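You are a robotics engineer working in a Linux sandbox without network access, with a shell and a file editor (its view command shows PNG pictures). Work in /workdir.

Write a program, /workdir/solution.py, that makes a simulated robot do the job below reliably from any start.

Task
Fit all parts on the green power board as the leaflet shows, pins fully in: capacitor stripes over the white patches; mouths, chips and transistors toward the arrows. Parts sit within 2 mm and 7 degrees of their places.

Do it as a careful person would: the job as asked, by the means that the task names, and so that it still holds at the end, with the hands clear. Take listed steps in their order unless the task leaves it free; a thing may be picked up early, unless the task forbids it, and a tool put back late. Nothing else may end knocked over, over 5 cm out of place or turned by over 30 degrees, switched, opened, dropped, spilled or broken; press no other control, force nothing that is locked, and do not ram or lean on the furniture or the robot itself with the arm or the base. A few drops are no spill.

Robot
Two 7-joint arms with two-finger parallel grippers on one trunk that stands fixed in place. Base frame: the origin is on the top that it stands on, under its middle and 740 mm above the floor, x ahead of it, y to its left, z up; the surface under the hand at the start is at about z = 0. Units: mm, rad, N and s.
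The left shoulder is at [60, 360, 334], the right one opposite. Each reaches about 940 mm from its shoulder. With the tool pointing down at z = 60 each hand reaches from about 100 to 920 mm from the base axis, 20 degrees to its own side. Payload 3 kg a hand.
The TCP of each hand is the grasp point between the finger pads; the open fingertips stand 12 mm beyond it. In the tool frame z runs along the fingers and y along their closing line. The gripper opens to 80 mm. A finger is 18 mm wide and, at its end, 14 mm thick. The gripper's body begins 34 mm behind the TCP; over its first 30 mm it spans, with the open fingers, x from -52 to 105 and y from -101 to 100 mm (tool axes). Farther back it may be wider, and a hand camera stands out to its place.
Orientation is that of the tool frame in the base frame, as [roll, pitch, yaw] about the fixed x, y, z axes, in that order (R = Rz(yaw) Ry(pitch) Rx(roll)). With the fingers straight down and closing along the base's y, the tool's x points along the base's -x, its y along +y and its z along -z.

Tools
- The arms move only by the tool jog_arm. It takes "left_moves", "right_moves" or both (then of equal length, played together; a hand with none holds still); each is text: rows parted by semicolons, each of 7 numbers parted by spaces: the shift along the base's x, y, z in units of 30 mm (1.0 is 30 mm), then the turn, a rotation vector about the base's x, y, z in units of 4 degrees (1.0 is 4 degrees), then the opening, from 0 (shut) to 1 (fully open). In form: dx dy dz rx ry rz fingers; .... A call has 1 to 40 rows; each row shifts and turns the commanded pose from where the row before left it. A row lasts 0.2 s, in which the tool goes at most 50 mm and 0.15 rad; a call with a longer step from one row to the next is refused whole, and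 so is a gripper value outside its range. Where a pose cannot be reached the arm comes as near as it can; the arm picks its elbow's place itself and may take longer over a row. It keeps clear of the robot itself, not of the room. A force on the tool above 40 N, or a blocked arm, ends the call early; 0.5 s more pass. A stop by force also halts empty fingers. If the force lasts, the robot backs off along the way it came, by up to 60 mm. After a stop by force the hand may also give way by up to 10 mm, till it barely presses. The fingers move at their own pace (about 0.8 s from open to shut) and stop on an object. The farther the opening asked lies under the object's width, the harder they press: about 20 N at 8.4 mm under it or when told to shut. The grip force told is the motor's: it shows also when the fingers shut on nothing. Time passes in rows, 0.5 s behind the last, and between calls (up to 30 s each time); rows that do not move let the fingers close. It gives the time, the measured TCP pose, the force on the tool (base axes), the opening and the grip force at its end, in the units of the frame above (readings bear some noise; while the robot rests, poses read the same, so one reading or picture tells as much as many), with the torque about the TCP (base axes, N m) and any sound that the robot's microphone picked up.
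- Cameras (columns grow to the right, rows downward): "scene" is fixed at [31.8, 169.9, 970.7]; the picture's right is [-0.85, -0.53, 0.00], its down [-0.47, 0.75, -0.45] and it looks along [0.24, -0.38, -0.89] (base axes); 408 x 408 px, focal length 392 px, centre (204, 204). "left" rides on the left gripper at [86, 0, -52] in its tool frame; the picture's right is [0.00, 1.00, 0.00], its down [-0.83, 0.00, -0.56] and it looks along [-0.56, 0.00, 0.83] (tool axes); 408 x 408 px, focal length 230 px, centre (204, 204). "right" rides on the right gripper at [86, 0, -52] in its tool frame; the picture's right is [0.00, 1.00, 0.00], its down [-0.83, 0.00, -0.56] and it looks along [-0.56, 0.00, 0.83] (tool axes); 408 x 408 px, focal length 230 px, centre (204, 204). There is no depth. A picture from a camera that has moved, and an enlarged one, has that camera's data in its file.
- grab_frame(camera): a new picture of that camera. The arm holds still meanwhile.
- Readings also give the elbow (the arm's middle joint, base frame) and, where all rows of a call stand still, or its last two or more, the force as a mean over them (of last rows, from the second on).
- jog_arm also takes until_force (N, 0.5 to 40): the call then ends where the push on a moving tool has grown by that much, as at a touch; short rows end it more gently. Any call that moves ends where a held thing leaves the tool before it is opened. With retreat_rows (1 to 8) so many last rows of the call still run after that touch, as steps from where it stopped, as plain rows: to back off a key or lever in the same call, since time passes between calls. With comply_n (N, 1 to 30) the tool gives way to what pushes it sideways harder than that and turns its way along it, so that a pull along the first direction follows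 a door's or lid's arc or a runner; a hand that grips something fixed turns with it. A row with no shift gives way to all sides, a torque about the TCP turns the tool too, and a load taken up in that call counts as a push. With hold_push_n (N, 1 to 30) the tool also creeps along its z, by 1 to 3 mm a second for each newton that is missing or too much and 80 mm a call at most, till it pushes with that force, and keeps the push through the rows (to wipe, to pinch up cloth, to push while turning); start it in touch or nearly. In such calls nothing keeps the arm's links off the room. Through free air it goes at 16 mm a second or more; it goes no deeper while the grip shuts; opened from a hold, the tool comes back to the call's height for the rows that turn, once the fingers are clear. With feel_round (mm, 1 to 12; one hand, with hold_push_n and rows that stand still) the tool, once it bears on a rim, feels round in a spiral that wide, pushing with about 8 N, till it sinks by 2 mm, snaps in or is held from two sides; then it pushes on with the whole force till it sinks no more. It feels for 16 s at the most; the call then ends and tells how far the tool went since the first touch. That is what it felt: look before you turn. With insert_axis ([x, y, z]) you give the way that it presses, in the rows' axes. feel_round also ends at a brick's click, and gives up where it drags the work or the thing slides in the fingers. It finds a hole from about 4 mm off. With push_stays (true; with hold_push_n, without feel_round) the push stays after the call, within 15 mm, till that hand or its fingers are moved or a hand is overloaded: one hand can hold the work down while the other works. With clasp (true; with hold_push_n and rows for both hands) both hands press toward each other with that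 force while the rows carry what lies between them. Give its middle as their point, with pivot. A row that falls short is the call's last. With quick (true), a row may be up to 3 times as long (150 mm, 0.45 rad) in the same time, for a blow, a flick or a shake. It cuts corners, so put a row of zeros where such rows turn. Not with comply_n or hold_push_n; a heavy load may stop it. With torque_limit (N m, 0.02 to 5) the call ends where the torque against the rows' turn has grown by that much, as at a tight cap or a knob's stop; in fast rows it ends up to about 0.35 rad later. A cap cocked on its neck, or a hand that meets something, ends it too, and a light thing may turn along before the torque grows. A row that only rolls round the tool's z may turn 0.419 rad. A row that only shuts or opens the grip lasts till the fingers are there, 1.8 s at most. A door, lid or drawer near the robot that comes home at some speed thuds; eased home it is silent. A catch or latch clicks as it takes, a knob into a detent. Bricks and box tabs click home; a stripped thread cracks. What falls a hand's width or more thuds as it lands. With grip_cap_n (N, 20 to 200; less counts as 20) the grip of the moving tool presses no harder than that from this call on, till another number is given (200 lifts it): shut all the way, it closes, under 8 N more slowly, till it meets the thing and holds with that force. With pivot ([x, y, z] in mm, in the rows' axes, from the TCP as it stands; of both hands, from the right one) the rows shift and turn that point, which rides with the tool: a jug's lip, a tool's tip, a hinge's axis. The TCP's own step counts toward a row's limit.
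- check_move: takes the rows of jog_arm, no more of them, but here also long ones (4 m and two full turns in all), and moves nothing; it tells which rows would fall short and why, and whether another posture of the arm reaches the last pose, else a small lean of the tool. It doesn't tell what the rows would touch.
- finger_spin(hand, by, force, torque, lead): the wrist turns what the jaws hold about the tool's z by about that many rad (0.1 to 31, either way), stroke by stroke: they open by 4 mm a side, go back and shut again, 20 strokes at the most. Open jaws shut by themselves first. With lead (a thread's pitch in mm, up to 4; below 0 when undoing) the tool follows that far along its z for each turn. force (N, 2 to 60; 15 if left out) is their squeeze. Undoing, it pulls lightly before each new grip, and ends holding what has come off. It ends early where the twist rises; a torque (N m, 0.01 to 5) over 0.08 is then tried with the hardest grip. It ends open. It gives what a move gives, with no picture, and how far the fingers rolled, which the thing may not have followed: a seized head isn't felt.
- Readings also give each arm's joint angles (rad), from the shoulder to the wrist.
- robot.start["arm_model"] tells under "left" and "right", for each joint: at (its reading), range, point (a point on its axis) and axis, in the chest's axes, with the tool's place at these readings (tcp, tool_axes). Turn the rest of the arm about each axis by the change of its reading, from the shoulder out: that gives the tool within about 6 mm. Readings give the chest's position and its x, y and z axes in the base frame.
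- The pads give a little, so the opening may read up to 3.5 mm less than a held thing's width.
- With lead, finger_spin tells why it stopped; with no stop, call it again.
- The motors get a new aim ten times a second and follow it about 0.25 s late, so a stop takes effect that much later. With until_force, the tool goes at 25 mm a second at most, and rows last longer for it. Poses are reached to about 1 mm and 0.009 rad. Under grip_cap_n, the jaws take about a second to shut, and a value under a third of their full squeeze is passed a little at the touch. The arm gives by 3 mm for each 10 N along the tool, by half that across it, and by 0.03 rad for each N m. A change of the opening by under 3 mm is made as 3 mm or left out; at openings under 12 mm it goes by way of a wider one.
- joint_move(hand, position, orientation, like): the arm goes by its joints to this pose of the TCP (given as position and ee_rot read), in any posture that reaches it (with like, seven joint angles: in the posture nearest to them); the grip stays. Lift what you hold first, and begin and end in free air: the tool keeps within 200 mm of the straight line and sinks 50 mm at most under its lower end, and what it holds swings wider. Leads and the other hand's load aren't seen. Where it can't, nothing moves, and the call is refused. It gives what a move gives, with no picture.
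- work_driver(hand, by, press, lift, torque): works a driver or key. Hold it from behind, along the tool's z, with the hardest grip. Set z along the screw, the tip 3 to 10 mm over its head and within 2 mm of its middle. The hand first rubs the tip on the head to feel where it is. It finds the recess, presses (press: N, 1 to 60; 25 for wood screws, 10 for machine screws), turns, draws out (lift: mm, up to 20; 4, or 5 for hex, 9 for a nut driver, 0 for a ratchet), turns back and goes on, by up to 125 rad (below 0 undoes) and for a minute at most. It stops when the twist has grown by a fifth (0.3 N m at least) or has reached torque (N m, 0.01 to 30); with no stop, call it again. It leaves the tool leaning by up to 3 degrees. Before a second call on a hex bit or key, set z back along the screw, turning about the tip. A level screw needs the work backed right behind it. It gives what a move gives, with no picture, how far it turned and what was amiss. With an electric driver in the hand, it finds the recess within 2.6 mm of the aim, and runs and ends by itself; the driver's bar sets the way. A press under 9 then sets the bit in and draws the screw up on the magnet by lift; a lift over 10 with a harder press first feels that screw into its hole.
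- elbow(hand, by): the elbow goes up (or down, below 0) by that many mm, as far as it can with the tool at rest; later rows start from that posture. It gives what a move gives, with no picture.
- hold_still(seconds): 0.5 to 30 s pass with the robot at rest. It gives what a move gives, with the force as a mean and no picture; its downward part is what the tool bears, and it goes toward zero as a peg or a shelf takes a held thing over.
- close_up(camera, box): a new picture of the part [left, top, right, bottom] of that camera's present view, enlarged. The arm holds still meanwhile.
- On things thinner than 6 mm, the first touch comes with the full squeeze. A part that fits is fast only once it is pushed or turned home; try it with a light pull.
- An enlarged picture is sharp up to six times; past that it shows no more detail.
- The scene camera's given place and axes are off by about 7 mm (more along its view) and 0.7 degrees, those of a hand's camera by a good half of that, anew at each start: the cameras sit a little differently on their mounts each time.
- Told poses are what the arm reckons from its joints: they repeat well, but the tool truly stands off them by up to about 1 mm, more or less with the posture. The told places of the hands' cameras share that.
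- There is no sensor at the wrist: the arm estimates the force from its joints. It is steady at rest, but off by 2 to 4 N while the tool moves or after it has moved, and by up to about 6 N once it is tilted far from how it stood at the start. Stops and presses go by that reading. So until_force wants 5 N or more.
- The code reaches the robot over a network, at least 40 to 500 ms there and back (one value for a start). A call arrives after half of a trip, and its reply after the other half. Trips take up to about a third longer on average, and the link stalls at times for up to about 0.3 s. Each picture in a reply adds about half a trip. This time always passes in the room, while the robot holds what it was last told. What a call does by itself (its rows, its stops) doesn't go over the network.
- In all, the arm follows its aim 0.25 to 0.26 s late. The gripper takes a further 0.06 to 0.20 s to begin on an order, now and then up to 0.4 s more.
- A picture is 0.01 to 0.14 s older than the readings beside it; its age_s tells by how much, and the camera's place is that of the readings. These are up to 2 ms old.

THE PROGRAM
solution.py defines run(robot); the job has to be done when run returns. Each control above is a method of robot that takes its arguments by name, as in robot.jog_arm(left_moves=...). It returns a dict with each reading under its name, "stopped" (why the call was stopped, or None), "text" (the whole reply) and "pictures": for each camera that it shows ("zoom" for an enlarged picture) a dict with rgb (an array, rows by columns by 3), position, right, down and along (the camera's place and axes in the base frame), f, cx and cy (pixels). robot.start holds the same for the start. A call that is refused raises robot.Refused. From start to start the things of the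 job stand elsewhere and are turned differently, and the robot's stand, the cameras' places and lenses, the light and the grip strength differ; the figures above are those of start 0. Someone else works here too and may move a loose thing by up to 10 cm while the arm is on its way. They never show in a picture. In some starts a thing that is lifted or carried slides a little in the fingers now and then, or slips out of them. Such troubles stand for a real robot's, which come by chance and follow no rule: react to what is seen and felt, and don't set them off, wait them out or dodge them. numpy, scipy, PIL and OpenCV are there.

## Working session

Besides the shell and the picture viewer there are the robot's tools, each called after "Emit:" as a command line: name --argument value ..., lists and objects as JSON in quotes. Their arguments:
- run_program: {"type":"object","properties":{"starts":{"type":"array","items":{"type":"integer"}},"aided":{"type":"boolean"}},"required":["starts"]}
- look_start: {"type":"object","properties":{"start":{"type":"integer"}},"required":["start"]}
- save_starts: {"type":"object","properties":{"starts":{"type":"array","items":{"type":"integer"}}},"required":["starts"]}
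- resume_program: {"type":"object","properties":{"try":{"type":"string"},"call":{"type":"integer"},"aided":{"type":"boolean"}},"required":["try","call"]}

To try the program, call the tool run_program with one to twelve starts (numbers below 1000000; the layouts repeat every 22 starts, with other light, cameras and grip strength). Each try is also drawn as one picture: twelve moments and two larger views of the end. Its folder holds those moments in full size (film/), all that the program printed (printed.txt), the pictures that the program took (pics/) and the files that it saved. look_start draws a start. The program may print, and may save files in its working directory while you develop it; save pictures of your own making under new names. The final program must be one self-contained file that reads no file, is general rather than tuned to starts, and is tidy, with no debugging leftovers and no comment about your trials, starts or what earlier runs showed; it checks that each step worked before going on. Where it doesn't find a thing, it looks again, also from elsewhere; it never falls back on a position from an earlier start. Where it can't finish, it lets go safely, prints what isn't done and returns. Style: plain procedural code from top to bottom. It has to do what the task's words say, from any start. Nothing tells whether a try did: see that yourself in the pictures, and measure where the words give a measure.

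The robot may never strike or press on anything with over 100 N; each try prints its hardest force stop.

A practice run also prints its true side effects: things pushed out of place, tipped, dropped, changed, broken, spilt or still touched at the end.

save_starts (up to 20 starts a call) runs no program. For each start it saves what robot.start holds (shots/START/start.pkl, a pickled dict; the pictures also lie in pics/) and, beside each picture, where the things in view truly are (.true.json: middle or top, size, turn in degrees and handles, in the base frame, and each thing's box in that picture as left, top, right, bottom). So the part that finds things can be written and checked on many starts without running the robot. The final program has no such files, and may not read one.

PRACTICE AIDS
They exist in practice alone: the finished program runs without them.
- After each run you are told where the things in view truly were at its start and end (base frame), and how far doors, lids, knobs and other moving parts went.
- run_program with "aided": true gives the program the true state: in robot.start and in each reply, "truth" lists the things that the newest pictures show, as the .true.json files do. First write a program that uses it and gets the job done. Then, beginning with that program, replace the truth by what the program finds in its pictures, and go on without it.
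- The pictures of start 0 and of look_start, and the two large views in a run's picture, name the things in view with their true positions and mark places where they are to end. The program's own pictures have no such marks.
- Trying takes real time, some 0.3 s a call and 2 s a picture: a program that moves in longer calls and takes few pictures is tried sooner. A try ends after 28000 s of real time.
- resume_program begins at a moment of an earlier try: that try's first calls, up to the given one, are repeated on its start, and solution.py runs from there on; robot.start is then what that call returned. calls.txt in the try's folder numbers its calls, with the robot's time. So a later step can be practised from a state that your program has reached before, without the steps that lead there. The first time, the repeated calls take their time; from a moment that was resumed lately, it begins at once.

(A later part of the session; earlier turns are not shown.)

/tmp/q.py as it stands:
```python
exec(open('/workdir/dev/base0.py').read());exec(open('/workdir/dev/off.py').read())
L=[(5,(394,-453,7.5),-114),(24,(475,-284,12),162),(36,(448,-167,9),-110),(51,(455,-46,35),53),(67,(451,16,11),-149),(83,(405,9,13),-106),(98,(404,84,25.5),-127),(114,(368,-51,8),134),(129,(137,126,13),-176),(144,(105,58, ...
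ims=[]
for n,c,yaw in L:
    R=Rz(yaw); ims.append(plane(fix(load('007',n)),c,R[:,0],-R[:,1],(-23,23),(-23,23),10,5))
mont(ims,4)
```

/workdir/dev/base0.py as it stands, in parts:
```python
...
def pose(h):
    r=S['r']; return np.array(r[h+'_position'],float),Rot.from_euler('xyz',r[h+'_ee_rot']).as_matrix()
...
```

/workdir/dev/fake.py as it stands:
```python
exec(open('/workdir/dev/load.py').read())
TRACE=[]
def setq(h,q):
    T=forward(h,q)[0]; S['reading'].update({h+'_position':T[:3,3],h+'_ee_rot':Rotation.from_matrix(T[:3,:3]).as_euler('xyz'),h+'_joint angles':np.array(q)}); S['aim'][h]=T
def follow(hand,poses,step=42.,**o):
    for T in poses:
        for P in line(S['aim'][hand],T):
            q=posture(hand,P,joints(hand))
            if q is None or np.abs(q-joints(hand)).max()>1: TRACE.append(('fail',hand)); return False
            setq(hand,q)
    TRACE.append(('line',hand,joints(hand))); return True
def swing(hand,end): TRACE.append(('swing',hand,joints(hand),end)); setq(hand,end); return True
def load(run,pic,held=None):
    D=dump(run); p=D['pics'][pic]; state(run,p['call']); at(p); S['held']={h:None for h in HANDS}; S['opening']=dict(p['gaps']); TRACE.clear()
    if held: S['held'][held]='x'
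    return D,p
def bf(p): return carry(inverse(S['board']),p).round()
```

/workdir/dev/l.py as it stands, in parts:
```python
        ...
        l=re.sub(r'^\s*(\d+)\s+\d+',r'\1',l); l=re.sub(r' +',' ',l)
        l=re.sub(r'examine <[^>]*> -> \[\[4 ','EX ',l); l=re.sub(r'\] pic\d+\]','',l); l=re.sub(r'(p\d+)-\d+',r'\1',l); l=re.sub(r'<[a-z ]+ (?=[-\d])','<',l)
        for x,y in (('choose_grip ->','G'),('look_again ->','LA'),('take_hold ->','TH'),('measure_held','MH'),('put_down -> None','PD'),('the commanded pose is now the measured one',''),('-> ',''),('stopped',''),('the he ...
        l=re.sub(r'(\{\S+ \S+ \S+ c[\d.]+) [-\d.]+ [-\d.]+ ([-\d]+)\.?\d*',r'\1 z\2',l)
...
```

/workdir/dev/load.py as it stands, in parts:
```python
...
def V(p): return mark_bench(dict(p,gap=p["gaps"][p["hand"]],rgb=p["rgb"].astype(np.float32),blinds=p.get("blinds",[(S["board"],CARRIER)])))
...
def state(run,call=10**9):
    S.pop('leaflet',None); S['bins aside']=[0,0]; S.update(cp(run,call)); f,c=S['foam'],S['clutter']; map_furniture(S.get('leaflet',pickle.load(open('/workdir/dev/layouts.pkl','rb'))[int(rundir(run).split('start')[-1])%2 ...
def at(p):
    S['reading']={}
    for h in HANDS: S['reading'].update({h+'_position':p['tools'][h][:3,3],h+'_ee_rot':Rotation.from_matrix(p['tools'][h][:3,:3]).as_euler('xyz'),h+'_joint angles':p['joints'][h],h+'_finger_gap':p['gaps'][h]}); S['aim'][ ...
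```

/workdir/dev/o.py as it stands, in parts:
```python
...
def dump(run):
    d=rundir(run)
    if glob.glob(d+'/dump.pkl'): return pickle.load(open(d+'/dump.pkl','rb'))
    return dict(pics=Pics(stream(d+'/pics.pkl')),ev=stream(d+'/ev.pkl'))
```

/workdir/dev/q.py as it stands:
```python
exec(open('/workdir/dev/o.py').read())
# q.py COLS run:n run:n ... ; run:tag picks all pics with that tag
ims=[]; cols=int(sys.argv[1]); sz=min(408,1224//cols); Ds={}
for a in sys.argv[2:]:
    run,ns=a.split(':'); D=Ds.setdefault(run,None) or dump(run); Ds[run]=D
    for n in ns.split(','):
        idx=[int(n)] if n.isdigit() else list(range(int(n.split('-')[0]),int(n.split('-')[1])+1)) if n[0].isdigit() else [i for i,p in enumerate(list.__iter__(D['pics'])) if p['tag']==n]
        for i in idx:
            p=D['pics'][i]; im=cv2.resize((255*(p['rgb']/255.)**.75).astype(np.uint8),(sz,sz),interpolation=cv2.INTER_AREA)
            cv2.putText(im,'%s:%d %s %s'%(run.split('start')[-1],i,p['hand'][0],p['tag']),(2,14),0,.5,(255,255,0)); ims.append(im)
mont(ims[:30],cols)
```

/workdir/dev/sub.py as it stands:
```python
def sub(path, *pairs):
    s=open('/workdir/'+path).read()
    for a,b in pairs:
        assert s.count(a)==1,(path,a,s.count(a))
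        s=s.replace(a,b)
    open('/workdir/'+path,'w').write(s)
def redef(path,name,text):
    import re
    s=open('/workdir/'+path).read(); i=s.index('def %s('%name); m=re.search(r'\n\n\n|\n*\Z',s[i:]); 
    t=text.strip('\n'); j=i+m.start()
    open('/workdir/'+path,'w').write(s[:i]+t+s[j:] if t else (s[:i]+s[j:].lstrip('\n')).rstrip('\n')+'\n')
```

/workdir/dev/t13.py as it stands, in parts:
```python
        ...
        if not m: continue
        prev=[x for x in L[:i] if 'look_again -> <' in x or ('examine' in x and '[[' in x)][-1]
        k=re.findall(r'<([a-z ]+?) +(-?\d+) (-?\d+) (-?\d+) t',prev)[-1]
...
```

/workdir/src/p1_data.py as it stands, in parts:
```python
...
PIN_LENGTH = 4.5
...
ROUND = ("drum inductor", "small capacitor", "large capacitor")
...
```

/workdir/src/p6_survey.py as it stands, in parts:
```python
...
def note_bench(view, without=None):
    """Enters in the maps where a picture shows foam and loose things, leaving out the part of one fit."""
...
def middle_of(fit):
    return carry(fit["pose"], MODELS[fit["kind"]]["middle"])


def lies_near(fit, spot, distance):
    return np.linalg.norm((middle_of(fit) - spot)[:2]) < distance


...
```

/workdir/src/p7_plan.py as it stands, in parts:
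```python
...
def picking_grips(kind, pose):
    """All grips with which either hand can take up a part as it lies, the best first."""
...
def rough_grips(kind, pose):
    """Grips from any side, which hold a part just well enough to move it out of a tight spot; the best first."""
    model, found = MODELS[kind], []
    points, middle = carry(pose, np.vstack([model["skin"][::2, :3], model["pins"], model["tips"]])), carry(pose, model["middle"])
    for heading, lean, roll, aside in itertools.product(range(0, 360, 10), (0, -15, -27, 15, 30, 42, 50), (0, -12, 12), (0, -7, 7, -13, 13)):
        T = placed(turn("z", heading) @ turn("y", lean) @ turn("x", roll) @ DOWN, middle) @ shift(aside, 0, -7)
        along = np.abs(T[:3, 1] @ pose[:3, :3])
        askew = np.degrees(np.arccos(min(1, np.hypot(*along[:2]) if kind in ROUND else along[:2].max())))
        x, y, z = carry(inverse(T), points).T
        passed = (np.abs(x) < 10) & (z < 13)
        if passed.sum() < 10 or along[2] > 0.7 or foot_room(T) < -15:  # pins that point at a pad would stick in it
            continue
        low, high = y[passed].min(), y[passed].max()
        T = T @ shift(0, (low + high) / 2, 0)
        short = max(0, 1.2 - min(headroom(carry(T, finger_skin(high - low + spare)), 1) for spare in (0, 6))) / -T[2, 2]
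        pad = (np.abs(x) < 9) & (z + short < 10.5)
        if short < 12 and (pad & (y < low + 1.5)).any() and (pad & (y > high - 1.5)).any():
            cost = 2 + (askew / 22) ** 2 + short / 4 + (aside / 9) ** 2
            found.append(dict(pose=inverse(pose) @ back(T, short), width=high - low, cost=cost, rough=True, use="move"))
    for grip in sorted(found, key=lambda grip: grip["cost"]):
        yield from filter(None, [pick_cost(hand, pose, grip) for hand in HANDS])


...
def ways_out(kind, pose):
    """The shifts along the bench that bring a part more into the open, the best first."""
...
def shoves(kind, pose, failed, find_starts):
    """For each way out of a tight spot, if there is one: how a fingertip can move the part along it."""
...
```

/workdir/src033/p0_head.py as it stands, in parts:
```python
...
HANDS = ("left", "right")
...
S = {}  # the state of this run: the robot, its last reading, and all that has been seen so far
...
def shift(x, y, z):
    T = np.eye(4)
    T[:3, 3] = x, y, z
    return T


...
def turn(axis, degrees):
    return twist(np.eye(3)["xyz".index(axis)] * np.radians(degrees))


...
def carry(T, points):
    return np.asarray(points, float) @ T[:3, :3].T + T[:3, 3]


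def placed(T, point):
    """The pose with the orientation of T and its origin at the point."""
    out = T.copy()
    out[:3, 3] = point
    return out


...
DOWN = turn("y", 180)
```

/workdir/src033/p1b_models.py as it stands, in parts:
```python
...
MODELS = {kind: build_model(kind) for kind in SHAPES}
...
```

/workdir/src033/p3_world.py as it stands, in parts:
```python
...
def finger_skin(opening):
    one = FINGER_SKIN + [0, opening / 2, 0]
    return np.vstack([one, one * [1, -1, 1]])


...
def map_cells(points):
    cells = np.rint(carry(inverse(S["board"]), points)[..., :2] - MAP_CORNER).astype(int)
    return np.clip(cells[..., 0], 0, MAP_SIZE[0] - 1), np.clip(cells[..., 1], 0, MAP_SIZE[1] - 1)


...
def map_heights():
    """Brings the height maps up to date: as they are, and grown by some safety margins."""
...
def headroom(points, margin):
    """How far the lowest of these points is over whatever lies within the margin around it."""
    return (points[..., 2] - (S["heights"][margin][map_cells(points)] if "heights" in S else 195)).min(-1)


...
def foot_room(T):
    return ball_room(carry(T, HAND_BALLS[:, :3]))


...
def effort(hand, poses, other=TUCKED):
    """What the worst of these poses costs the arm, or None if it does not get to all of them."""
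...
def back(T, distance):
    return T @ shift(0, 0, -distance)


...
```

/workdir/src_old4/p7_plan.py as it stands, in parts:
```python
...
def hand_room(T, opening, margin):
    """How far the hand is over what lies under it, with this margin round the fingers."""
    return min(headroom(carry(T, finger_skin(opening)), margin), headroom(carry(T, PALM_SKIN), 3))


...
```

```bash
cd /workdir && sed -n '1,/clear_narrows/p' runs/034_start88/log.txt | grep -v -E "follow . True|own_fit" | sed -E 's/ +/ /g; s/choose_grip ->/G/; s/examine <[^>]*> ->/EX/; s/look_again ->/LA/' | cut -c1-105 | tr '\n' '|' | cut -c1-5200; echo; tail -32 runs/034_start88/log.txt | grep -v -E "follow . True|own_fit" | sed -E 's/ +/ /g; s/choose_grip ->/G/; s/examine <[^>]*> ->/EX/; s/look_again ->/LA/' | cut -c1-105 | tr '\n' '|'
```

```text
 15 28 calibrate right -> True p2-5 | 28 58 calibrate left -> True p6-9 | 49 126 EX [[4 <drum in 183 -427 9 t90 s154 c0.84 e0.62 p0.96>] pic18] p18-18 | 55 155 shove (189 -418 8) -> (189 -463 8) | 55 155 move_away <drum in 180 -426 8 t91 s107 c0.70 e0.59 p0.01> -> False p18-18 cpu12| 61 167 EX [[4 <heat si 179 -348 6 t90 s475 c1.00 e0.73 p0.95>] pic19] p19-19 | 68 198 shove (182 -330 6) -> (166 -269 6) | 68 198 move_away <heat si 176 -347 6 t90 s261 c1.00 e0.17 p0.00> -> False p19-19 cpu10| 72 205 EX [[4 <heat si 166 -346 6 t90 s474 c1.00 e0.69 p0.96>] pic20] p20-20 | 77 236 LA <heat si 166 -345 6 t90 s1010 c1.00 e0.73 p0.86> p21-21 | 83 261 LA <heat si 166 -345 7 t90 s1016 c1.00 e0.72 p0.90> p22-22 | 88 284 LA <heat si 166 -346 6 t90 s1004 c1.00 e0.73 p0.85> p23-23 | 95 314 follow r False M0.23 6 off [-0.2 -0.2 2.7] F [-0.9, 1.5, 4.7] | 96 316 follow r False M0.44 14 off [-22.7 81.9 1. ] F [-0.6, 1.7, 9.2] | 97 318 shove (165 -328 6) -> (165 -329 6) | 97 318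 move_away <heat si 163 -286 6 t90 s500 c1.00 e1.00 p0.00> -> False p20-23 cpu56| 103 330 EX [[4 <heat si 167 -350 6 t90 s467 c1.00 e0.70 p0.96>] pic24] p24-24 | 108 354 LA <heat si 167 -349 7 t90 s940 c1.00 e0.73 p0.09> p25-25 | 111 372 follow r False M0.21 6 off [0.2 0.1 2.6] F [-0.1, -0.1, 2.4] | 112 375 follow r False M0.29 14 off [-14.9 -53. 0.5] F [0.3, -1.0, 0.4] | 113 377 shove (168 -367 7) -> (171 -357 7) | 113 377 move_away <heat si 166 -347 6 t90 s500 c1.00 e1.00 p0.00> -> False p24-25 cpu24| 118 390 EX [[4 <orange 220 -329 7 t87 s168 c0.82 e0.64 p0.90>] pic26] p26-26 | 123 405 LA <orange 220 -330 7 t90 s343 c0.86 e0.65 p0.86> p27-27 | 127 413 take_hold -> True g15.6/80.0 N30 | 135 429 put_down -> None | 135 429 move_away <orange 219 -330 7 t90 s58 c0.48 e0.25 p0.06> -> True p26-27 | 135 429 make_room (166 -347 6) -> True p26-27 | 138 433 EX [[4 <heat si 169 -339 6 t90 s467 c1.00 e0.70 p0.95>] pic28] p28-28 | 143 457 LA <heat si 169 -339 6 t90 s1005 c1.00 e0.75 p0.90> p29-29 | 146 474 follow r False M0.20 6 off [ 0.5 -0.3 3.1] F [-0.1, -1.0, 0.1] | 147 476 follow r False M0.29 14 off [-22.4 -80.7 1.2] F [0.6, -0.7, 0.6] | 148 478 follow r False M0.28 off [ 0.9 -6.1 -19.6] F [-0.4, -2.9, -1.2] row 5 (row 5: joint 3, 4 at its | 148 478 shove (168 -321 6) -> (168 -319 6) | 148 478 move_away <heat si 170 -339 7 t90 s500 c1.00 e1.00 p0.00> -> False p28-29 cpu24| 148 478 make_room (170 -339 7) -> False | 154 492 EX [[4 <heat si 168 -337 6 t90 s466 c1.00 e0.70 p0.95>] pic30] p30-30 | 159 511 LA <heat si 169 -337 6 t90 s1001 c1.00 e0.74 p0.91> p31-31 | 162 526 follow l False M0.23 6 off [-0.4 -0. 8.1] F [1.6, -1.7, 0.5] | 164 533 shove (169 -319 6) -> (174 -300 6) | 164 533 move_away <heat si 169 -337 6 t90 s500 c1.00 e1.00 p0.00> -> False p30-31 cpu21| 166 535 EX [[4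 <heat si 169 -337 11 t100 s499 c0.99 e0.61 p0.53>] pic32] p32-32 | 168 550 LA <heat si 169 -336 6 t89 s1029 c1.00 e0.76 p0.89> p33-33 | 173 570 LA <heat si 168 -336 8 t90 s950 c0.96 e0.70 p0.35> p34-34 | 173 570 move_away <heat si 175 -318 6 t90 s500 c1.00 e1.00 p0.00> -> False p32-34 cpu26| 173 570 make_room (169 -337 6) -> False p32-34 cpu26| 178 584 EX [[4 <heat si 169 -337 6 t90 s471 c1.00 e0.72 p0.95>] pic35] p35-35 | 182 600 LA <heat si 169 -337 6 t90 s1007 c1.00 e0.75 p0.91> p36-36 | 186 614 LA <heat si 169 -336 7 t89 s986 c0.99 e0.70 p0.62> p37-37 | 186 614 move_away <heat si 168 -336 8 t90 s500 c1.00 e1.00 p0.00> -> False p35-37 cpu24| 186 614 make_room (168 -336 8) -> False | 188 621 EX [[4 <heat si 169 -337 6 t90 s479 c1.00 e0.71 p0.93>] pic38] p38-38 | 190 633 LA <heat si 170 -336 6 t89 s991 c1.00 e0.72 p0.89> p39-39 | 192 647 follow l False M0.31 9 off [4.1 2.4 4.9] F [2.8, -0.7, -0.1] row 8 (row 8: the arm would meet th| 193 649 shove (169 -318 6) -> (169 -318 6) | 193 649 move_away <heat si 169 -336 7 t89 s500 c1.00 e1.00 p0.00> -> False p38-39 cpu20| 193 649 make_room (169 -336 7) -> False | 195 650 EX [[4 <heat si 169 -337 6 t90 s468 c1.00 e0.71 p0.94>] pic40] p40-40 | 199 666 LA <heat si 169 -336 6 t90 s1002 c1.00 e0.74 p0.91> p41-41 | 204 688 shove (169 -318 7) -> (174 -300 7) | 204 688 move_away <heat si 170 -336 6 t89 s500 c1.00 e1.00 p0.00> -> False p40-41 cpu19| 207 692 EX [[4 <heat si 170 -335 11 t100 s493 c0.99 e0.62 p0.52>] pic42] p42-42 | 212 715 LA <heat si 170 -335 7 t91 s952 c0.99 e0.67 p0.70> p43-43 | 218 740 shove (169 -317 7) -> (174 -297 7) | 218 740 move_away <heat si 175 -318 6 t90 s500 c1.00 e1.00 p0.00> -> False p42-43 cpu22| 218 740 make_room (170 -336 6) -> False p42-43 cpu22| 222 749 EX [[4 <heat si 169 -336 7 t90 s485 c1.00 e0.68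 p0.95>] pic44] p44-44 | 222 749 move_away <heat si 175 -315 7 t91 s500 c1.00 e1.00 p0.00> -> False p44-44 cpu13| 222 749 clear_narrows -> None p18-44 cpu279|

 755 1780 EX [[4 <drum in 175 -5 13 t27 s131 c0.76 e0.47 p0.00>] pic149] p149-149 | 755 1780 G {l seat w18+10 c2.2 -0.0 0.0 22.5 sl0 cl-45} | 760 1796 LA <drum in 174 -7 15 t27 s253 c0.70 e0.48 p0.00> p150-150 | 760 1796 G {l seat w18+10 c2.6 -0.9 0.9 19.9 sl12 cl-45} | 765 1810 LA <drum in 175 -5 16 t26 s279 c0.77 e0.49 p0.00> p151-151 | 765 1810 G {l seat w18+10 c2.4 -2.1 1.2 19.5 sl24 cl-30} | 770 1824 take_hold -> True g16.9/59.9 N29 | 781 1847 measure_held [pic152 pic153 pic154] -> {l seat w18+10 c2.4 0.8 4.5 21.0 sl25 cl-102} | 781 1847 inspect -> {l seat w18+10 c2.4 0.8 4.5 21.0 sl25 cl-102} g16.9/59.9 N29 p152-154 | 781 1847 seatable -> None | 789 1869 put_down -> None | 789 1869 --- locate drum inductor| 792 1873 EX [[4 <drum in 447 -360 9 t88 s145 c0.82 e0.57 p0.81>] pic155] p155-155 | 792 1873 G {r hand over w18+10 c2.8 -2.1 -7.9 -0.0 sl90 cl75} | 797 1889 LA <drum in 447 -359 8 t90 s355 c0.81 e0.61 p0.90> p156-156 | 797 1889 G {r hand over w18+10 c2.8 -0.0 -7.3 -0.0 sl90 cl90} | 801 1898 take_hold -> True g27.9/16.7 N29 | 809 1912 measure_held [pic157 pic158] -> {r hand over w18+10 c2.8 -0.4 -6.9 1.1 sl90 cl89} | 812 1918 take_hold -> True g16.7/16.7 N30 | 814 1922 hand_over -> {l seat w18 c1.8 -0.0 -0.0 27.5 sl0 cl45} g16.7/25.8 N29 p157-158 | 822 1934 measure_held [pic159 pic160 pic161] -> {l seat w18 c1.8 0.2 -0.0 27.6 sl0 cl45} | 822 1934 inspect -> {l seat w18 c1.8 0.2 -0.0 27.6 sl0 cl45} g16.7/59.9 N29 p159-161 | 827 1947 sight_place -> (272 -386 22) p162-162 | 829 1948 has_slipped -> False p163-163 | 835 1958 peck -> True | 836 1958 has_slipped -> False p164-164 | 836 1958 CAP|
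```

```bash
cd /workdir && python3 dev/l.py 034_start100:2:0:24 034_start100:9:0:34 034_start102:7:0:34 034_start102:5:0:30 | cut -c1-2300; grep -h -E "LOST" runs/034*/log.txt | cut -c1-120
```

```text
## 034_start100:2:0:24 35
134 ===== 2 film capacitor | 136 EX <452 17 5 t91 s224 c0.99 e0.82 p0.96> p38 | 136 G {l moveR w30+6 c4.3 z16 sl91 cl-91} | 142 LA <452 17 6 t90 s433 c0.92 e0.59 p0.94> p39 | 142 G {l moveR w30+6 c4.2 z16 sl90 cl-90} | 146 TH T g25.2/16.1 N41 | 155 PD | 158 EX <446 18 5 t90 s224 c0.99 e0.84 p0.90> p40 | 158 G {l move w26+10 c4.7 z12 sl90 cl90} | 161 LA <447 18 6 t93 s459 c0.97 e0.75 p0.93> p41 | 161 G {l move w26+10 c4.8 z12 sl90 cl90} | 164 TH T g25.0/16.1 N41 | 170 PD | 173 EX <439 19 5 t91 s225 c0.99 e0.84 p0.91> p42 | 173 G {r HO w26+7 c1.9 z7 sl100 cl-90} | 179 LA <439 20 6 t91 s442 c0.94 e0.74 p0.94> p43 | 179 G {r HO w26+10 c2.7 z2 sl75 cl-90} | 185 TH T g35.9/25.0 N42 | 193 MH [44 45] {r HO w26+10 c2.7 z3 sl73 cl-90} | 194 hand_over {r HO w26+10 c2.7 z3 sl73 cl-90} g35.9/25.0 N41 p44 | 202 PD | 204 EX <440 21 5 t90 s224 c0.99 e0.84 p0.92> p46 | 204 G {r HO w26+10 c1.2 z-1 sl100 cl90} | 207 LA <440 21 6 t91 s432 c0.94 e0.70 p0.94> p47
## 034_start100:9:0:34 30
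729 ===== 9 small capacitor | 731 EX <498 334 8 t90 s156 c0.91 e0.46 p0.88> p147 | 731 G {r shove w0+80 c7.1 z27 sl98 cl131} cpu16 | 738 shove (503 322 8) (486 349 8) | 742 EX <482 370 8 t90 s138 c0.84 e0.36 p0.95> p148 | 742 G {l shove w0+80 c22.3 z-41 sl85 cl21} cpu23 | 748 LA <481 370 8 t91 s262 c0.79 e0.38 p0.96> p149 | 748 G {l shove w0+80 c22.3 z-41 sl86 cl166} cpu21 | 753 shove (485 358 8) (478 384 8) | 756 EX <480 376 8 t93 s161 c0.89 e0.53 p0.96> p150 | 756 G {l shove w0+80 c26.6 z-38 sl93 cl5} cpu16 | 759 LA <480 376 8 t90 s287 c0.84 e0.47 p0.96> p151 | 759 G {l moveR w22+7 c9.8 z22 sl99 cl152} | 767 TH F g29.1/79.8 N0 | 771 EX <498 366 8 t90 s144 c0.86 e0.44 p0.92> p152 | 771 G None cpu24 | 774 EX <425 93 8 t90 s157 c0.90 e0.46 p0.94> p153 | 774 G {r HO w16+10 c1.6 z-2 sl90 cl180} | 780 LA <426 93 8 t89 s304 c0.86 e0.46 p0.91> p154 | 780 G {r HO w16+10 c1.5 z0 sl90 cl180} | 783 TH T g29.1/14.6 N41 | 790 MH [155 156] {r HO w16+10 c1.5 z-1 sl94 cl175} | 793 TH T g14.8/14.6 N41 | 795 hand_over {l seat w16 c0.3 z25 sl0 cl30} g14.8/23.4 N41 p155 | 803 MH [157 158 159] {l seat w16 c0.3 z25 sl0 cl29} | 833 peck T | 836 set_in 9 T p160 | 837 sits 9 163 T | 837 CONFIRM 9 T truth None ? | 837 RESULT 9 T 311s EX5 shove2
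## 034_start102:7:0:34 38
592 ===== 7 drum inductor | 594 EX <318 -426 19 t0 s90 c0.93 e0.61 p00> p133 cpu8 | 594 G {l pryR w18+10 c-0.8 0.7 -1.3 15.5 sl15 cl-60} | 598 LA <318 -426 19 t0 s218 c0.87 e0.51 p00> p134 | 598 G {l pryR w18+10 c-0.4 1.2 -0.7 15.4 sl15 cl-30} | 602 TH T g17.3/59.6 N28 | 606 pry None g17.3/59.6 N28 | 610 foam_follows F F[-2 -3 0] p135 | 619 PD | 621 EX <466 -125 12 t27 s118 c0.76 e0.39 p00> p137 | 621 G {l seat w18+10 c1.9 z22 sl24 cl-0} | 625 LA <465 -125 14 t27 s280 c0.81 e0.47 p0.76> p138 | 625 G {l seat w18+10 c2.7 z25 sl0 cl-15} | 630 LA <465 -125 14 t27 s258 c0.76 e0.45 p00> p139 | 630 G {l seat w18+7 c1.7 z22 sl0 cl-15} | 634 TH F g25.2/59.6 N0 | 637 EX <465 -125 12 t27 s121 c0.76 e0.42 p00> p140 | 637 G {l seat w18+10 c0.9 z17 sl12 cl-15} | 641 LA <465 -125 15 t27 s276 c0.79 e0.47 p00> p141 | 641 G {l seat w18+10 c2.1 z17 sl0 cl45} | 645 TH T g16.9/59.6 N28 | 657 MH [142 143 144] {l seat w18+10 c2.1 z17 sl1 cl75} | 657 seatable None | 665 PD | 668 EX <440 -114 9 t87 s133 c0.79 e0.51 p0.86> p145 | 668 G {r HO w18+10 c1.7 z-2 sl90 cl-90} | 674 LA <440 -115 9 t90 s337 c0.82 e0.57 p0.89> p146 | 674 G {r HO w18+10 c1.7 z-2 sl90 cl-90} | 677 TH T g28.1/16.7 N28 | 684 MH [147 148] {r HO w18+10 c1.7 z-2 sl90 cl-110} | 687 TH T g16.7/16.7 N28 | 689 hand_over {l seat w18 c0.3 z22 sl0 cl-45} g16.7/25.7 N28 p147 | 697 MH [149 150 151] {l seat w18 c0.3 z22 sl1 cl-25} | 722 peck T
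## 034_start102:5:0:30 33
414 ===== 5 green terminal | 416 EX <457 -107 7 t87 s267 c0.90 e0.70 p0.85> p94 | 416 G {l HO w24+10 c1.7 z8 sl110 cl90} | 420 LA <457 -106 6 t90 s500 c0.91 e0.68 p0.85> p95 | 420 G {l HO w24+10 c1.5 z6 sl110 cl90} | 423 TH T g23.2/60.1 N28 | 433 MH [96 97] {l HO w24+10 c1.5 z5 sl109 cl90} | 436 TH T g23.2/12.2 N28 | 438 hand_over {r seat w13 c0.6 z20 sl0 cl-0} g32.2/12.2 N28 p96 | 449 STOP jog_arm inspect  in row 1 (right hand): LOST;  [410. 44. 156.] [410. -18. 167.] | 449 inspect None g60.1/0 N21 p98 | 458 EX <558 -54 12 t90 s143 c0.97 e0.70 p0.95> p103 | 458 G {l moveR w16+10 c3.3 z18 sl75 cl180} | 465 LA <557 -53 12 t89 s224 c0.67 e0.39 p0.95> p104 | 465 G {l move w13+6 c5.3 z21 sl75 cl180} | 469 TH T g12.4/0 N28 | 475 PD | 478 EX <460 -120 12 t90 s138 c0.97 e0.65 p0.93> p105 | 478 G {r HO w13+10 c1.3 z-1 sl100 cl-0} | 484 LA <460 -122 12 t90 s339 c0.96 e0.67 p0.86> p106 | 484 G {r HO w13+10 c1.3 z-1 sl100 cl-0} | 487 TH T g23.6/12.4 N28 | 495 MH [107 108] {r HO w13+10 c1.3 z-1 sl100 cl-180} | 498 TH T g23.2/12.4 N28 | 500 hand_over {l seat w24 c2.0 z24 sl12 cl-90} g23.2/21.4 N28 p107 | 508 MH [109 110 111] {l seat w24 c2.0 z24 sl12 cl-90} | 515 has_slipped T p113 | 515 set_in 5 F p112 | 525 MH [114 115 116] {l seat w24 c2.0 z27 sl13 cl-90} | 538 peck T
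 580 1120   LOST inspect {'left': 'drum inductor', 'right': None} [412. 213. 157.]
 660 1281  RESULT 7 True 255s examine4 put_down2 inspect2 LOST1 STOP1
 910 1909  END [11, 12, 13, 14, 15, 16, 17, 18] {'calibrate': 2, 'clear_narrows': 1, 'seating_grips': 12, 'examine': 28,
  73  162     LOST sight_place {'left': 'relay', 'right': None} [ 317. -216.  120.]
 125  242  RESULT 0 True 165s examine2 inspect2 LOST1 STOP1 travel1
 449  776   LOST inspect {'left': None, 'right': 'green terminal'} [410. -18. 167.]
 542  942  RESULT 5 True 227s examine3 put_down1 inspect3 LOST1 STOP1
 740 1332     LOST hand_over {'left': None, 'right': 'small capacitor'} [410. -14. 157.]
 792 1424  RESULT 8 True 128s examine2 LOST1 STOP1 travel1
 845 1528     LOST sight_place {'left': 'small capacitor', 'right': None} [376. -17. 149.]
 908 1648  RESULT 9 True 223s examine4 put_down1 inspect2 LOST1 STOP1 travel1
 977 1766  END [10, 11, 12, 13, 14, 15, 16, 17, 18] {'calibrate': 2, 'clear_narrows': 1, 'seating_grips': 11, 'examine':
  57  125    LOST None {'left': None, 'right': 'transformer'} [ 202. -416.   67.]
 531  941   LOST inspect {'left': 'drum inductor', 'right': None} [411.   9. 169.]
 599 1066   LOST inspect {'left': 'drum inductor', 'right': None} [410.  10. 164.]
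 656 1158  RESULT 6 True 407s examine14 shove2 put_down2 inspect3 LOST2 STOP2
 992 1834  END [11, 12, 13, 14, 15, 16, 17, 18] {'calibrate': 2, 'examine': 50, 'look_again': 28, 'take_hold': 36, 'STOP
```

```bash
cd /workdir && OMP_NUM_THREADS=1 python3 dev/q.py 3 034_start88:19,20,44 034_start100:147,148,152; grep -l "heat si 1[678][0-9] -3[345]" runs/0[23]*/log.txt; for r in $(grep -l "heat si 1[678][0-9] -3[345]" runs/0[23]*/log.txt | tail -3 | head -2); do grep -A9 -m1 "examine.*\[4 <heat si 1[678][0-9] -3[345]" $r | grep -v "follow . True" | sed -E 's/ +/ /g' | cut -c1-130; done; grep -n -E "^HAND_BALLS|^FOOT|^PALM|^FINGER|^ARM_MARGIN" -A3 src/p1_data.py | cut -c1-170
```

```text
runs/025_start22/log.txt
runs/031_start44/log.txt
runs/032_start0/log.txt
runs/034_start88/log.txt
1293 2320 examine <heat si 179 -348 6 t92 s275 c1.00 e0.20 p0.00> -> [[4 <heat si 179 -349 7 t90 s464 c1.00 e0.69 p0.92>] pic252] 
1293 2320 choose_grip -> None 
1293 2320 --- locate heat sink
1295 2329 examine <heat si 179 -349 7 t90 s500 c1.00 e1.00 p0.00> -> [[4 <heat si 179 -349 7 t90 s463 c1.00 e0.69 p0.90>] pic253] 
1295 2329 choose_grip -> None 
1297 2335 examine <fuse ho 176 -368 6 t90 s31 c0.71 e0.13 p0.00> -> None p254-254 
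1297 2335 make_room (179 -349 7) -> None p254-254 
1297 2335 --- locate heat sink
1299 2342 examine <heat si 179 -349 7 t90 s500 c1.00 e1.00 p0.00> -> [[4 <heat si 179 -349 7 t90 s464 c1.00 e0.69 p0.91>] pic255] 
1299 2342 choose_grip -> None 
 61 165 examine <heat si 179 -349 6 t89 s375 c0.98 e0.37 p0.08> -> [[4 <heat si 179 -349 6 t90 s486 c1.00 e0.74 p0.93>] pic20] p20
 65 181 look_again -> <heat si 180 -348 7 t90 s941 c1.00 e0.71 p0.08> p21-21 
 68 194 follow l False M0.13 6 off [ 0.2 -0.1 3.5] F [-1.2, -0.1, 0.1] 
 70 201 drag (177 -366 7) -> (176 -297 7) 
 70 201 move_away <heat si 179 -349 6 t89 s375 c0.98 e0.37 p0.08> -> False p20-21 cpu20
 72 203 examine <heat si 179 -279 7 t90 s500 c1.00 e1.00 p0.00> -> [[4 <heat si 179 -344 6 t90 s484 c1.00 e0.72 p0.95>] pic22] p22
 75 224 REFUSED joint_move right [ 255. -316. 119.] it found no way there; nothing moved
52:FOOT = [([(25, 69), (7, 93), (-8, 96), (-115, 76), (-155, 55)], 22), ([(0, 72), (-150, 50)], 120)]
53-
54-# The hand as boxes in the tool frame; a finger's y counts from its pad.
55:FINGER = [(-9, 9, 0, 14, -1, 12), (-9.5, 9.5, 0, 18, -8, -1), (-10, 10, 4, 22, -15, -8), (-10.5, 10.5, 9, 25, -34, -15)]
56:PALM = [(-19, 19, -102, 102, -108, -34), (-53, -19, -17, 17, -81, -42), (72, 109, -14, 14, -84, -47),
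57-        (19, 80, -5, 5, -99, -70), (-45, 45, -95, 45, -160, -108)]
58-ARM_RADII = np.array([90, 62, 62, 60, 60, 60, 62, 65, 60, 60, 65, 62, 72, 55, 62, 55, 48, 40, 45, 42, 24, 28])
59-# What the robot keeps clear of its arms' feet: balls round the hand, as x, y, z and radius.
60:HAND_BALLS = np.array([(0, -78, -57, 37), (0, 0, -57, 37), (0, 78, -57, 37), (96, 0, -54, 21),
61-                       (0, -22, -34, 56), (0, 22, -34, 56), (0, 0, -140, 78)])
62:ARM_MARGIN = 3
63-JOINT_MARGIN = 0.06  # rad
64-TUCKED = np.array([0, -1.3, 0, 2.7, 0, 1.74, 0])  # the joint angles of an arm that waits
65-ROUND = ("drum inductor", "small capacitor", "large capacitor")
```

View /workdir/v/a.png

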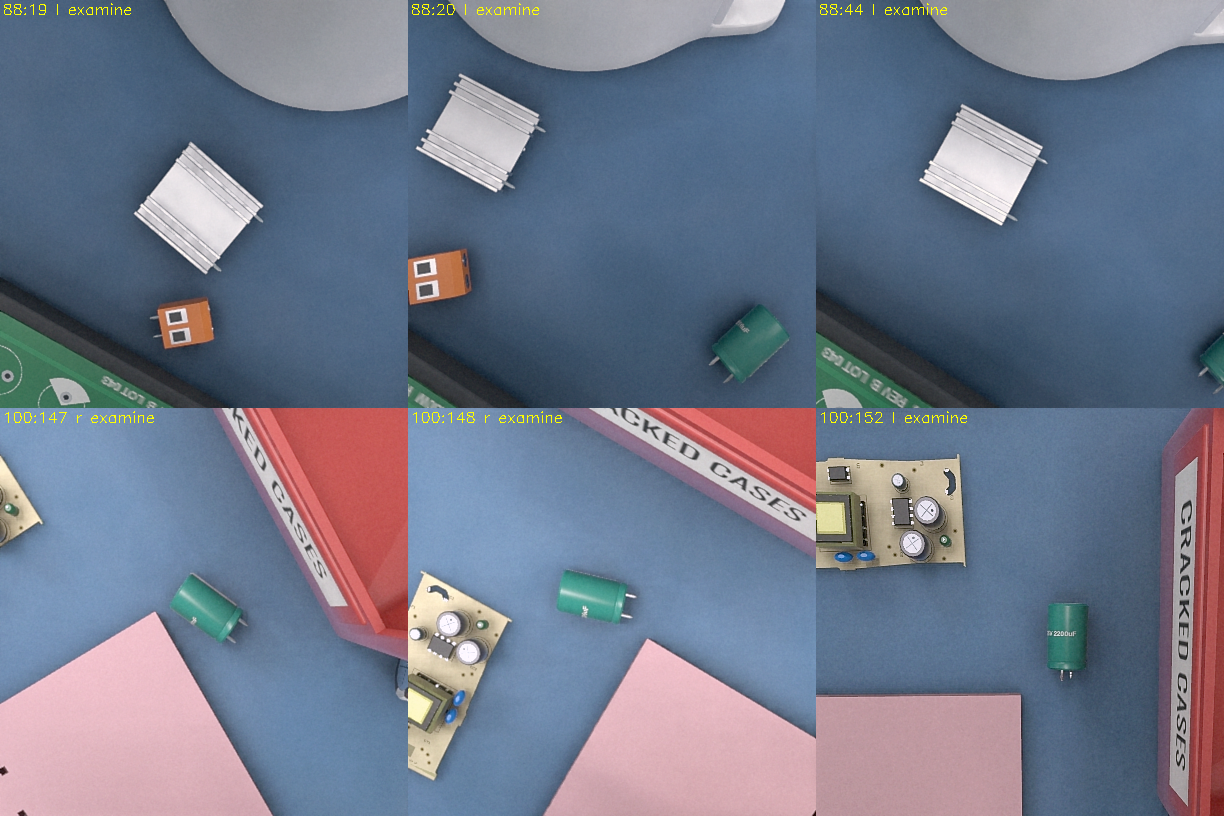

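```bash
cd /workdir && grep -v -E "follow . True|own_fit" runs/032_start0/log.txt | grep -A16 -m1 "examine.*\[4 <heat si 1[678][0-9] -3[345]" | sed -E 's/ +/ /g; s/examine <[^>]*> ->/EX/' | cut -c1-110; grep -B3 -A1 -m2 " shove " runs/034_start88/log.txt | tail -5 | cut -c1-140; cat > dev/t23.py <<'E'
exec(open('/workdir/dev/fake.py').read())
cv2.setNumThreads(1)
run='034_start88'; D=dump(run); state(run,0); S['fitted']=[]; S['put down']=0; S['setbacks']=[]
S['held']={h:None for h in HANDS}; S['opening']={h:40 for h in HANDS}
for n in map(int,sys.argv[1:]):
    e=[e for e in D['ev'] if e[0]=='examine' and e[2] and e[7]-1==n][0]; p=D['pics'][n]; at(p); fit=e[2][0][0]; kind,pose=fit['kind'],fit['pose']
    S['seen']=[f for f in S['seen'] if not lies_near(f,middle_of(fit),25)]; note_bench(V(p),fit); map_heights()
    print(n,middle_of(fit).round(),'pins dir',-pose[:2,2].round(2))
    for s in [x for x in D['ev'] if x[0]=='shove' and x[3]>=e[4]][:1]:
        g=s[1][0]; T=s[1][1]@g['pose']; print(' done',g['hand'],g['on_top'],g['way'].round(),g['opening'],round(g['cost'],1),'tcp',T[:3,3].round(),'z',T[:3,2].round(2),'y',T[:3,1].round(2))
    t=time.process_time()
    for g in itertools.islice(shoves(kind,pose,[],starts_behind),10):
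        T=pose@g['pose']; there=shift(*g['way'])@pose; gr=next(itertools.chain(picking_grips(kind,there),rough_grips(kind,there)),None)
        print('  ',g['hand'],g['way'][:2].round(),g['opening'],round(g['cost'],1),'tcp',T[:3,3].round(),'z',T[:3,2].round(2),'y',T[:3,1].round(2),gr and round(gr['cost'],1))
    print(len(ways_out(kind,pose)),time.process_time()-t)
E
OMP_NUM_THREADS=1 python3 dev/t23.py 19 44
```

```text
 61 165 EX [[4 <heat si 179 -349 6 t90 s486 c1.00 e0.74 p0.93>] pic20] p20-20 
 65 181 look_again -> <heat si 180 -348 7 t90 s941 c1.00 e0.71 p0.08> p21-21 
 68 194 follow l False M0.13 6 off [ 0.2 -0.1 3.5] F [-1.2, -0.1, 0.1] 
 70 201 drag (177 -366 7) -> (176 -297 7) 
 70 201 move_away <heat si 179 -349 6 t89 s375 c0.98 e0.37 p0.08> -> False p20-21 cpu20
 72 203 EX [[4 <heat si 179 -344 6 t90 s484 c1.00 e0.72 p0.95>] pic22] p22-22 
 75 224 REFUSED joint_move right [ 255. -316. 119.] it found no way there; nothing moved
 79 231 look_again -> <heat si 179 -343 6 t90 s1012 c1.00 e0.74 p0.82> p23-23 
 80 241 REFUSED joint_move right [ 255. -315. 119.] it found no way there; nothing moved
 83 245 follow r False M0.19 9 off [12.6 23.8 32.6] F [1.3, 2.4, 0.4] row 1 (row 1: the arm would meet the rob
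 84 247 drag (182 -326 7) -> (182 -326 7) 
 84 247 move_away <heat si 179 -279 7 t90 s500 c1.00 e1.00 p0.00> -> False p22-23 cpu23
 89 257 EX None T:d337 dz0 t90 p24-24 
 89 257 move_away <fuse ho 178 -370 6 t91 s27 c0.63 e0.11 p0.00> -> False p24-24 
 91 264 EX [[4 <heat si 180 -344 6 t90 s478 c1.00 e0.75 p0.94>] pic25] p25-25 
 91 264 move_away <heat si 179 -343 6 t90 s500 c1.00 e1.00 p0.00> -> False p25-25 cpu10
 93 275 EX [[4 <orange 220 -330 7 t87 s190 c0.92 e0.70 p0.95>] pic26] T:d3 dz-0 t90 p26-26 
  66  190     follow l True M0.19 9 off [ 0.6 -0.2 -0. ] F [0.5, 1.2, -0.5] 
  67  195     follow l True M0.30 14 off [ 0.8  1.1 -0.2] F [-1.3, 0.5, 0.5] 
  68  198     follow l True M0.11  off [ 1.   0.7 -0.1] F [1.2, 1.4, 0.4] 
  68  198    shove (182 -330 6) -> (166 -269 6)   
  68  198   move_away <heat si 176 -347 6 t90 s261 c1.00 e0.17 p0.00> -> False  p19-19 cpu10
19 [ 179. -348.    6.] pins dir [0.17 0.99]
 done left False [-22.  82.   0.] 80 8.0 tcp [ 211. -334.   24.] z [-0.25  0.17 -0.95] y [-0.04 -0.98 -0.17]
   left [-22.  82.] 80 10.0 tcp [ 211. -334.   24.] z [-0.25  0.17 -0.95] y [-0.04 -0.98 -0.17] 2.9
   right [ -0. -25.] 80 13.9 tcp [ 206. -266.   24.] z [-0.2   0.23 -0.95] y [-0.3  -0.94 -0.17] None
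   right [ 0. 40.] 80 12.0 tcp [ 209. -337.   16.] z [-0.25  0.07 -0.97] y [-0.26 -0.97  0.  ] None
   right [-10.  39.] 80 11.3 tcp [ 215. -337.   16.] z [-0.25  0.07 -0.97] y [-0.26 -0.97  0.  ] None
36 5.091697092
44 [ 169. -336.    7.] pins dir [-0.04  1.  ]
44 2.579834355
```

```bash
cd /workdir && cat > /tmp/e.py <<'E'
exec(open('/workdir/dev/sub.py').read())
sub('src/p7_plan.py',
('''        askew = np.degrees(np.arccos(min(1, np.hypot(*along[:2]) if kind in ROUND else along[:2].max())))
''','''        askew = np.degrees(np.arccos(min(1, np.hypot(*along[:2]) if kind in ROUND else along.max())))
'''),
('''        if passed.sum() < 10 or along[2] > 0.7 or foot_room(T) < -15:  # pins that point at a pad would stick in it
            continue''','''        pricks = along[2] > 0.7 and (np.abs(x[-len(model["tips"]):]) < 11).any()  # such pins would stick in a pad
        if passed.sum() < 10 or pricks or foot_room(T) < -15:
            continue'''))
E
python3 /tmp/e.py; cat > dev/t24.py <<'E'
exec(open('/workdir/dev/fake.py').read())
cv2.setNumThreads(1)
run='034_start88'; D=dump(run); state(run,0); S['fitted']=[]; S['put down']=0; S['setbacks']=[]
S['held']={h:None for h in HANDS}; S['opening']={h:40 for h in HANDS}
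M=MODELS['heat sink']; print(M['tips'],M['corners'].min(0),M['corners'].max(0))
for n in map(int,sys.argv[1:]):
    e=[e for e in D['ev'] if e[0]=='examine' and e[2] and e[7]-1==n][0]; p=D['pics'][n]; at(p); fit=e[2][0][0]; kind,pose=fit['kind'],fit['pose']
    S['seen']=[f for f in S['seen'] if not lies_near(f,middle_of(fit),70)]; note_bench(V(p),fit); 
    i,j=map_cells(middle_of(fit)); S['clutter'][i-70:i+70,j-70:j+70]=0; map_heights()
    print(n,middle_of(fit).round(),'pins dir',-pose[:2,2].round(2))
    for g in itertools.islice(rough_grips(kind,pose),4):
        T=pose@g['pose']; print('  R',g['hand'],round(g['width']),round(g['cost'],1),'tcp',T[:3,3].round(),'z',T[:3,2].round(2),'y',T[:3,1].round(2))
    for g in itertools.islice(shoves(kind,pose,[],starts_behind),10):
        T=pose@g['pose']; there=shift(*g['way'])@pose; gr=next(itertools.chain(picking_grips(kind,there),rough_grips(kind,there)),None)
        print('  ',g['hand'],g['way'][:2].round(),g['opening'],round(g['cost'],1),'tcp',T[:3,3].round(),'z',T[:3,2].round(2),'y',T[:3,1].round(2),gr and round(gr['cost'],1))
    # which attitudes clear the foot and the map at all, closing along y
    m=middle_of(fit)
    for dx in (0,5,10,15):
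      ok=[]
      for lean,cam in itertools.product(range(0,80,10),(0,180)):
        T=placed(turn('y',lean)@turn('z',cam)@DOWN,m+[dx,0,0])@shift(0,0,-7)
        T=shift(0,0,max(0,1.2-headroom(carry(T,finger_skin(46)),1)))@T
        if foot_room(T)>0: ok.append((lean,cam,round(foot_room(T)),round(hand_room(T,46,1)),[h[0] for h in HANDS if effort(h,[T,back(T,45)]) is not None]))
      print(dx,ok)
E
OMP_NUM_THREADS=1 python3 dev/t24.py 19 44
```

```text
[[-12.6   0.   -4.5]
 [ 12.6   0.   -4.5]] [-17.   -6.5  -4.5] [17.   6.5 36. ]
19 [ 179. -348.    6.] pins dir [0.17 0.99]
   left [ 16. -58.] 80 10.1 tcp [ 207. -347.   33.] z [-0.15 -0.39 -0.91] y [ 0.33 -0.88  0.33] 8.0
   left [ 0. 85.] 80 10.5 tcp [ 214. -340.   24.] z [-0.2   0.23 -0.95] y [-0.3  -0.94 -0.17] 2.1
   right [ 0. 60.] 80 12.0 tcp [ 209. -337.   16.] z [-0.25  0.07 -0.97] y [-0.26 -0.97  0.  ] 6.6
   left [ 10. -39.] 80 10.1 tcp [ 206. -351.   24.] z [-0.2  -0.23 -0.95] y [ 0.3  -0.94  0.17] None
   right [  6. -24.] 80 13.3 tcp [ 205. -354.   16.] z [-0.25 -0.07 -0.97] y [ 0.26 -0.97  0.  ] None
   right [ 0. 40.] 80 12.0 tcp [ 209. -337.   16.] z [-0.25  0.07 -0.97] y [-0.26 -0.97  0.  ] None
   right [ 0. 25.] 80 12.0 tcp [ 209. -337.   16.] z [-0.25  0.07 -0.97] y [-0.26 -0.97  0.  ] None
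   left [-22.  82.] 80 10.0 tcp [ 211. -334.   24.] z [-0.25  0.17 -0.95] y [-0.04 -0.98 -0.17] 2.9
   right [ -0. -60.] 80 11.2 tcp [ 209. -359.   16.] z [-0.25 -0.07 -0.97] y [ 0.26 -0.97  0.  ] None
   right [ -0. -40.] 80 11.2 tcp [ 209. -359.   16.] z [-0.25 -0.07 -0.97] y [ 0.26 -0.97  0.  ] None
0 [(40, 180, 1, -42, []), (50, 180, 7, -61, ['l', 'r']), (60, 0, 13, -34, ['r']), (60, 180, 13, -80, ['r']), (70, 0, 18, -46, []), (70, 180, 18, -97, [])]
5 [(40, 180, 6, -42, ['l', 'r']), (50, 0, 4, -22, ['l']), (50, 180, 12, -61, ['l', 'r']), (60, 0, 18, -34, ['r']), (60, 180, 18, -80, ['r']), (70, 0, 23, -46, []), (70, 180, 23, -97, [])]
10 [(30, 180, 5, -21, ['l']), (40, 180, 11, -42, ['l', 'r']), (50, 0, 9, -22, ['l', 'r']), (50, 180, 17, -61, ['l', 'r']), (60, 0, 23, -34, ['r']), (60, 180, 23, -80, ['r']), (70, 0, 27, -46, []), (70, 180, 27, -97, [])]
15 [(20, 180, 3, -1, []), (30, 180, 9, -21, ['l']), (40, 180, 16, -42, ['l', 'r']), (50, 0, 13, -22, ['l', 'r']), (50, 180, 22, -61, ['l', 'r']), (60, 0, 27, -34, ['r']), (60, 180, 27, -80, ['r']), (70, 0, 32, -46, []), (70, 180, 32, -97, [])]
44 [ 169. -336.    7.] pins dir [-0.04  1.  ]
0 [(60, 0, 4, -29, []), (60, 180, 4, -80, []), (70, 0, 9, -42, []), (70, 180, 9, -97, [])]
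5 [(50, 180, 3, -61, []), (60, 0, 8, -34, ['l', 'r']), (60, 180, 8, -80, ['l', 'r']), (70, 0, 13, -42, []), (70, 180, 13, -97, [])]
10 [(40, 180, 2, -42, []), (50, 0, 2, -22, []), (50, 180, 8, -61, ['l', 'r']), (60, 0, 13, -34, ['l', 'r']), (60, 180, 13, -80, ['l', 'r']), (70, 0, 18, -46, []), (70, 180, 18, -97, [])]
15 [(40, 180, 6, -42, ['l', 'r']), (50, 0, 7, -22, ['l', 'r']), (50, 180, 12, -61, ['l', 'r']), (60, 0, 18, -34, ['r']), (60, 180, 18, -80, ['r']), (70, 0, 23, -46, []), (70, 180, 23, -97, [])]
```

```bash
cd /workdir && cat > /tmp/e.py <<'E'
exec(open('/workdir/dev/sub.py').read())
sub('src/p7_plan.py',
('''    for heading, lean, roll, aside in itertools.product(range(0, 360, 10), (0, -15, -27, 15, 30, 42, 50), (0, -12, 12), (0, -7, 7, -13, 13)):
''','''    asides = [aside for aside in (0, -7, 7, -13, 13, -18, 18, -22, 22) if abs(aside) < np.ptp(model["corners"][:, 0]) / 2 + 5.5]
    for heading, lean, roll, aside in itertools.product(range(0, 360, 10), (0, -15, -27, 15, 30, 42, 50), (0, -12, 12), asides):
'''),
('''        pricks = along[2] > 0.7 and (np.abs(x[-len(model["tips"]):]) < 11).any()  # such pins would stick in a pad
        if passed.sum() < 10 or pricks or foot_room(T) < -15:
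            continue''','''        if passed.sum() < 10 or foot_room(T) < -15:
            continue'''),
('''        pad = (np.abs(x) < 9) & (z + short < 10.5)
''','''        if along[2] > 0.7:  # pins that point at a pad would stick in it, so the fingertips stay above them
            short = (13.5 - z[-len(model["tips"]):]).max(initial=short, where=np.abs(x[-len(model["tips"]):]) < 11)
        pad = (np.abs(x) < 9) & (z + short < 10.5)
'''),
('''        if short < 12 and (pad & (y < low + 1.5)).any() and (pad & (y > high - 1.5)).any():
            cost = 2 + (askew / 22) ** 2 + short / 4 + (aside / 9) ** 2
''','''        slack = 1.5 + PIN_LENGTH * (along[2] > 0.7)
        if short < 14 and (pad & (y < low + slack)).any() and (pad & (y > high - slack)).any():
            cost = 2 + (askew / 22) ** 2 + short / 4 + (aside / 9) ** 2 + 2 * (along[2] > 0.7)
'''))
E
python3 /tmp/e.py; sed -i 's/^    for g in itertools.islice(shoves.*/    for g in []:/; s/^    for dx in (0,5,10,15):/    for dx in (18,22):/' dev/t24.py; OMP_NUM_THREADS=1 python3 dev/t24.py 19 44
```

```text
[[-12.6   0.   -4.5]
 [ 12.6   0.   -4.5]] [-17.   -6.5  -4.5] [17.   6.5 36. ]
19 [ 179. -348.    6.] pins dir [0.17 0.99]
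  R left 39 14.0 tcp [ 201. -347.   20.] z [-0.25 -0.04 -0.97] y [ 0.17 -0.98  0.  ]
  R right 39 17.4 tcp [ 201. -347.   20.] z [-0.25 -0.04 -0.97] y [ 0.17 -0.98  0.  ]
18 [(20, 180, 6, -1, ['l']), (30, 180, 12, -21, ['l']), (40, 180, 19, -42, ['l', 'r']), (50, 0, 16, -22, ['l', 'r']), (50, 180, 25, -61, ['l', 'r']), (60, 0, 30, -34, ['r']), (60, 180, 30, -80, ['r']), (70, 0, 35, -46, []), (70, 180, 35, -97, [])]
22 [(10, 180, 3, 1, []), (20, 180, 10, -1, ['l']), (30, 180, 16, -21, ['l']), (40, 0, 0, -10, []), (40, 180, 23, -42, ['l', 'r']), (50, 0, 20, -22, ['r']), (50, 180, 29, -61, ['r']), (60, 0, 34, -34, ['r']), (60, 180, 34, -80, ['r']), (70, 0, 39, -46, []), (70, 180, 39, -97, [])]
44 [ 169. -336.    7.] pins dir [-0.04  1.  ]
18 [(30, 180, 3, -21, []), (40, 180, 9, -42, ['l', 'r']), (50, 0, 9, -22, ['l', 'r']), (50, 180, 15, -61, ['l', 'r']), (60, 0, 21, -34, ['r']), (60, 180, 21, -80, ['r']), (70, 0, 26, -46, []), (70, 180, 26, -97, [])]
22 [(30, 180, 7, -21, ['l']), (40, 180, 13, -42, ['l', 'r']), (50, 0, 13, -22, ['l', 'r']), (50, 180, 19, -61, ['l', 'r']), (60, 0, 25, -34, ['r']), (60, 180, 25, -80, ['r']), (70, 0, 29, -46, []), (70, 180, 29, -97, [])]
```

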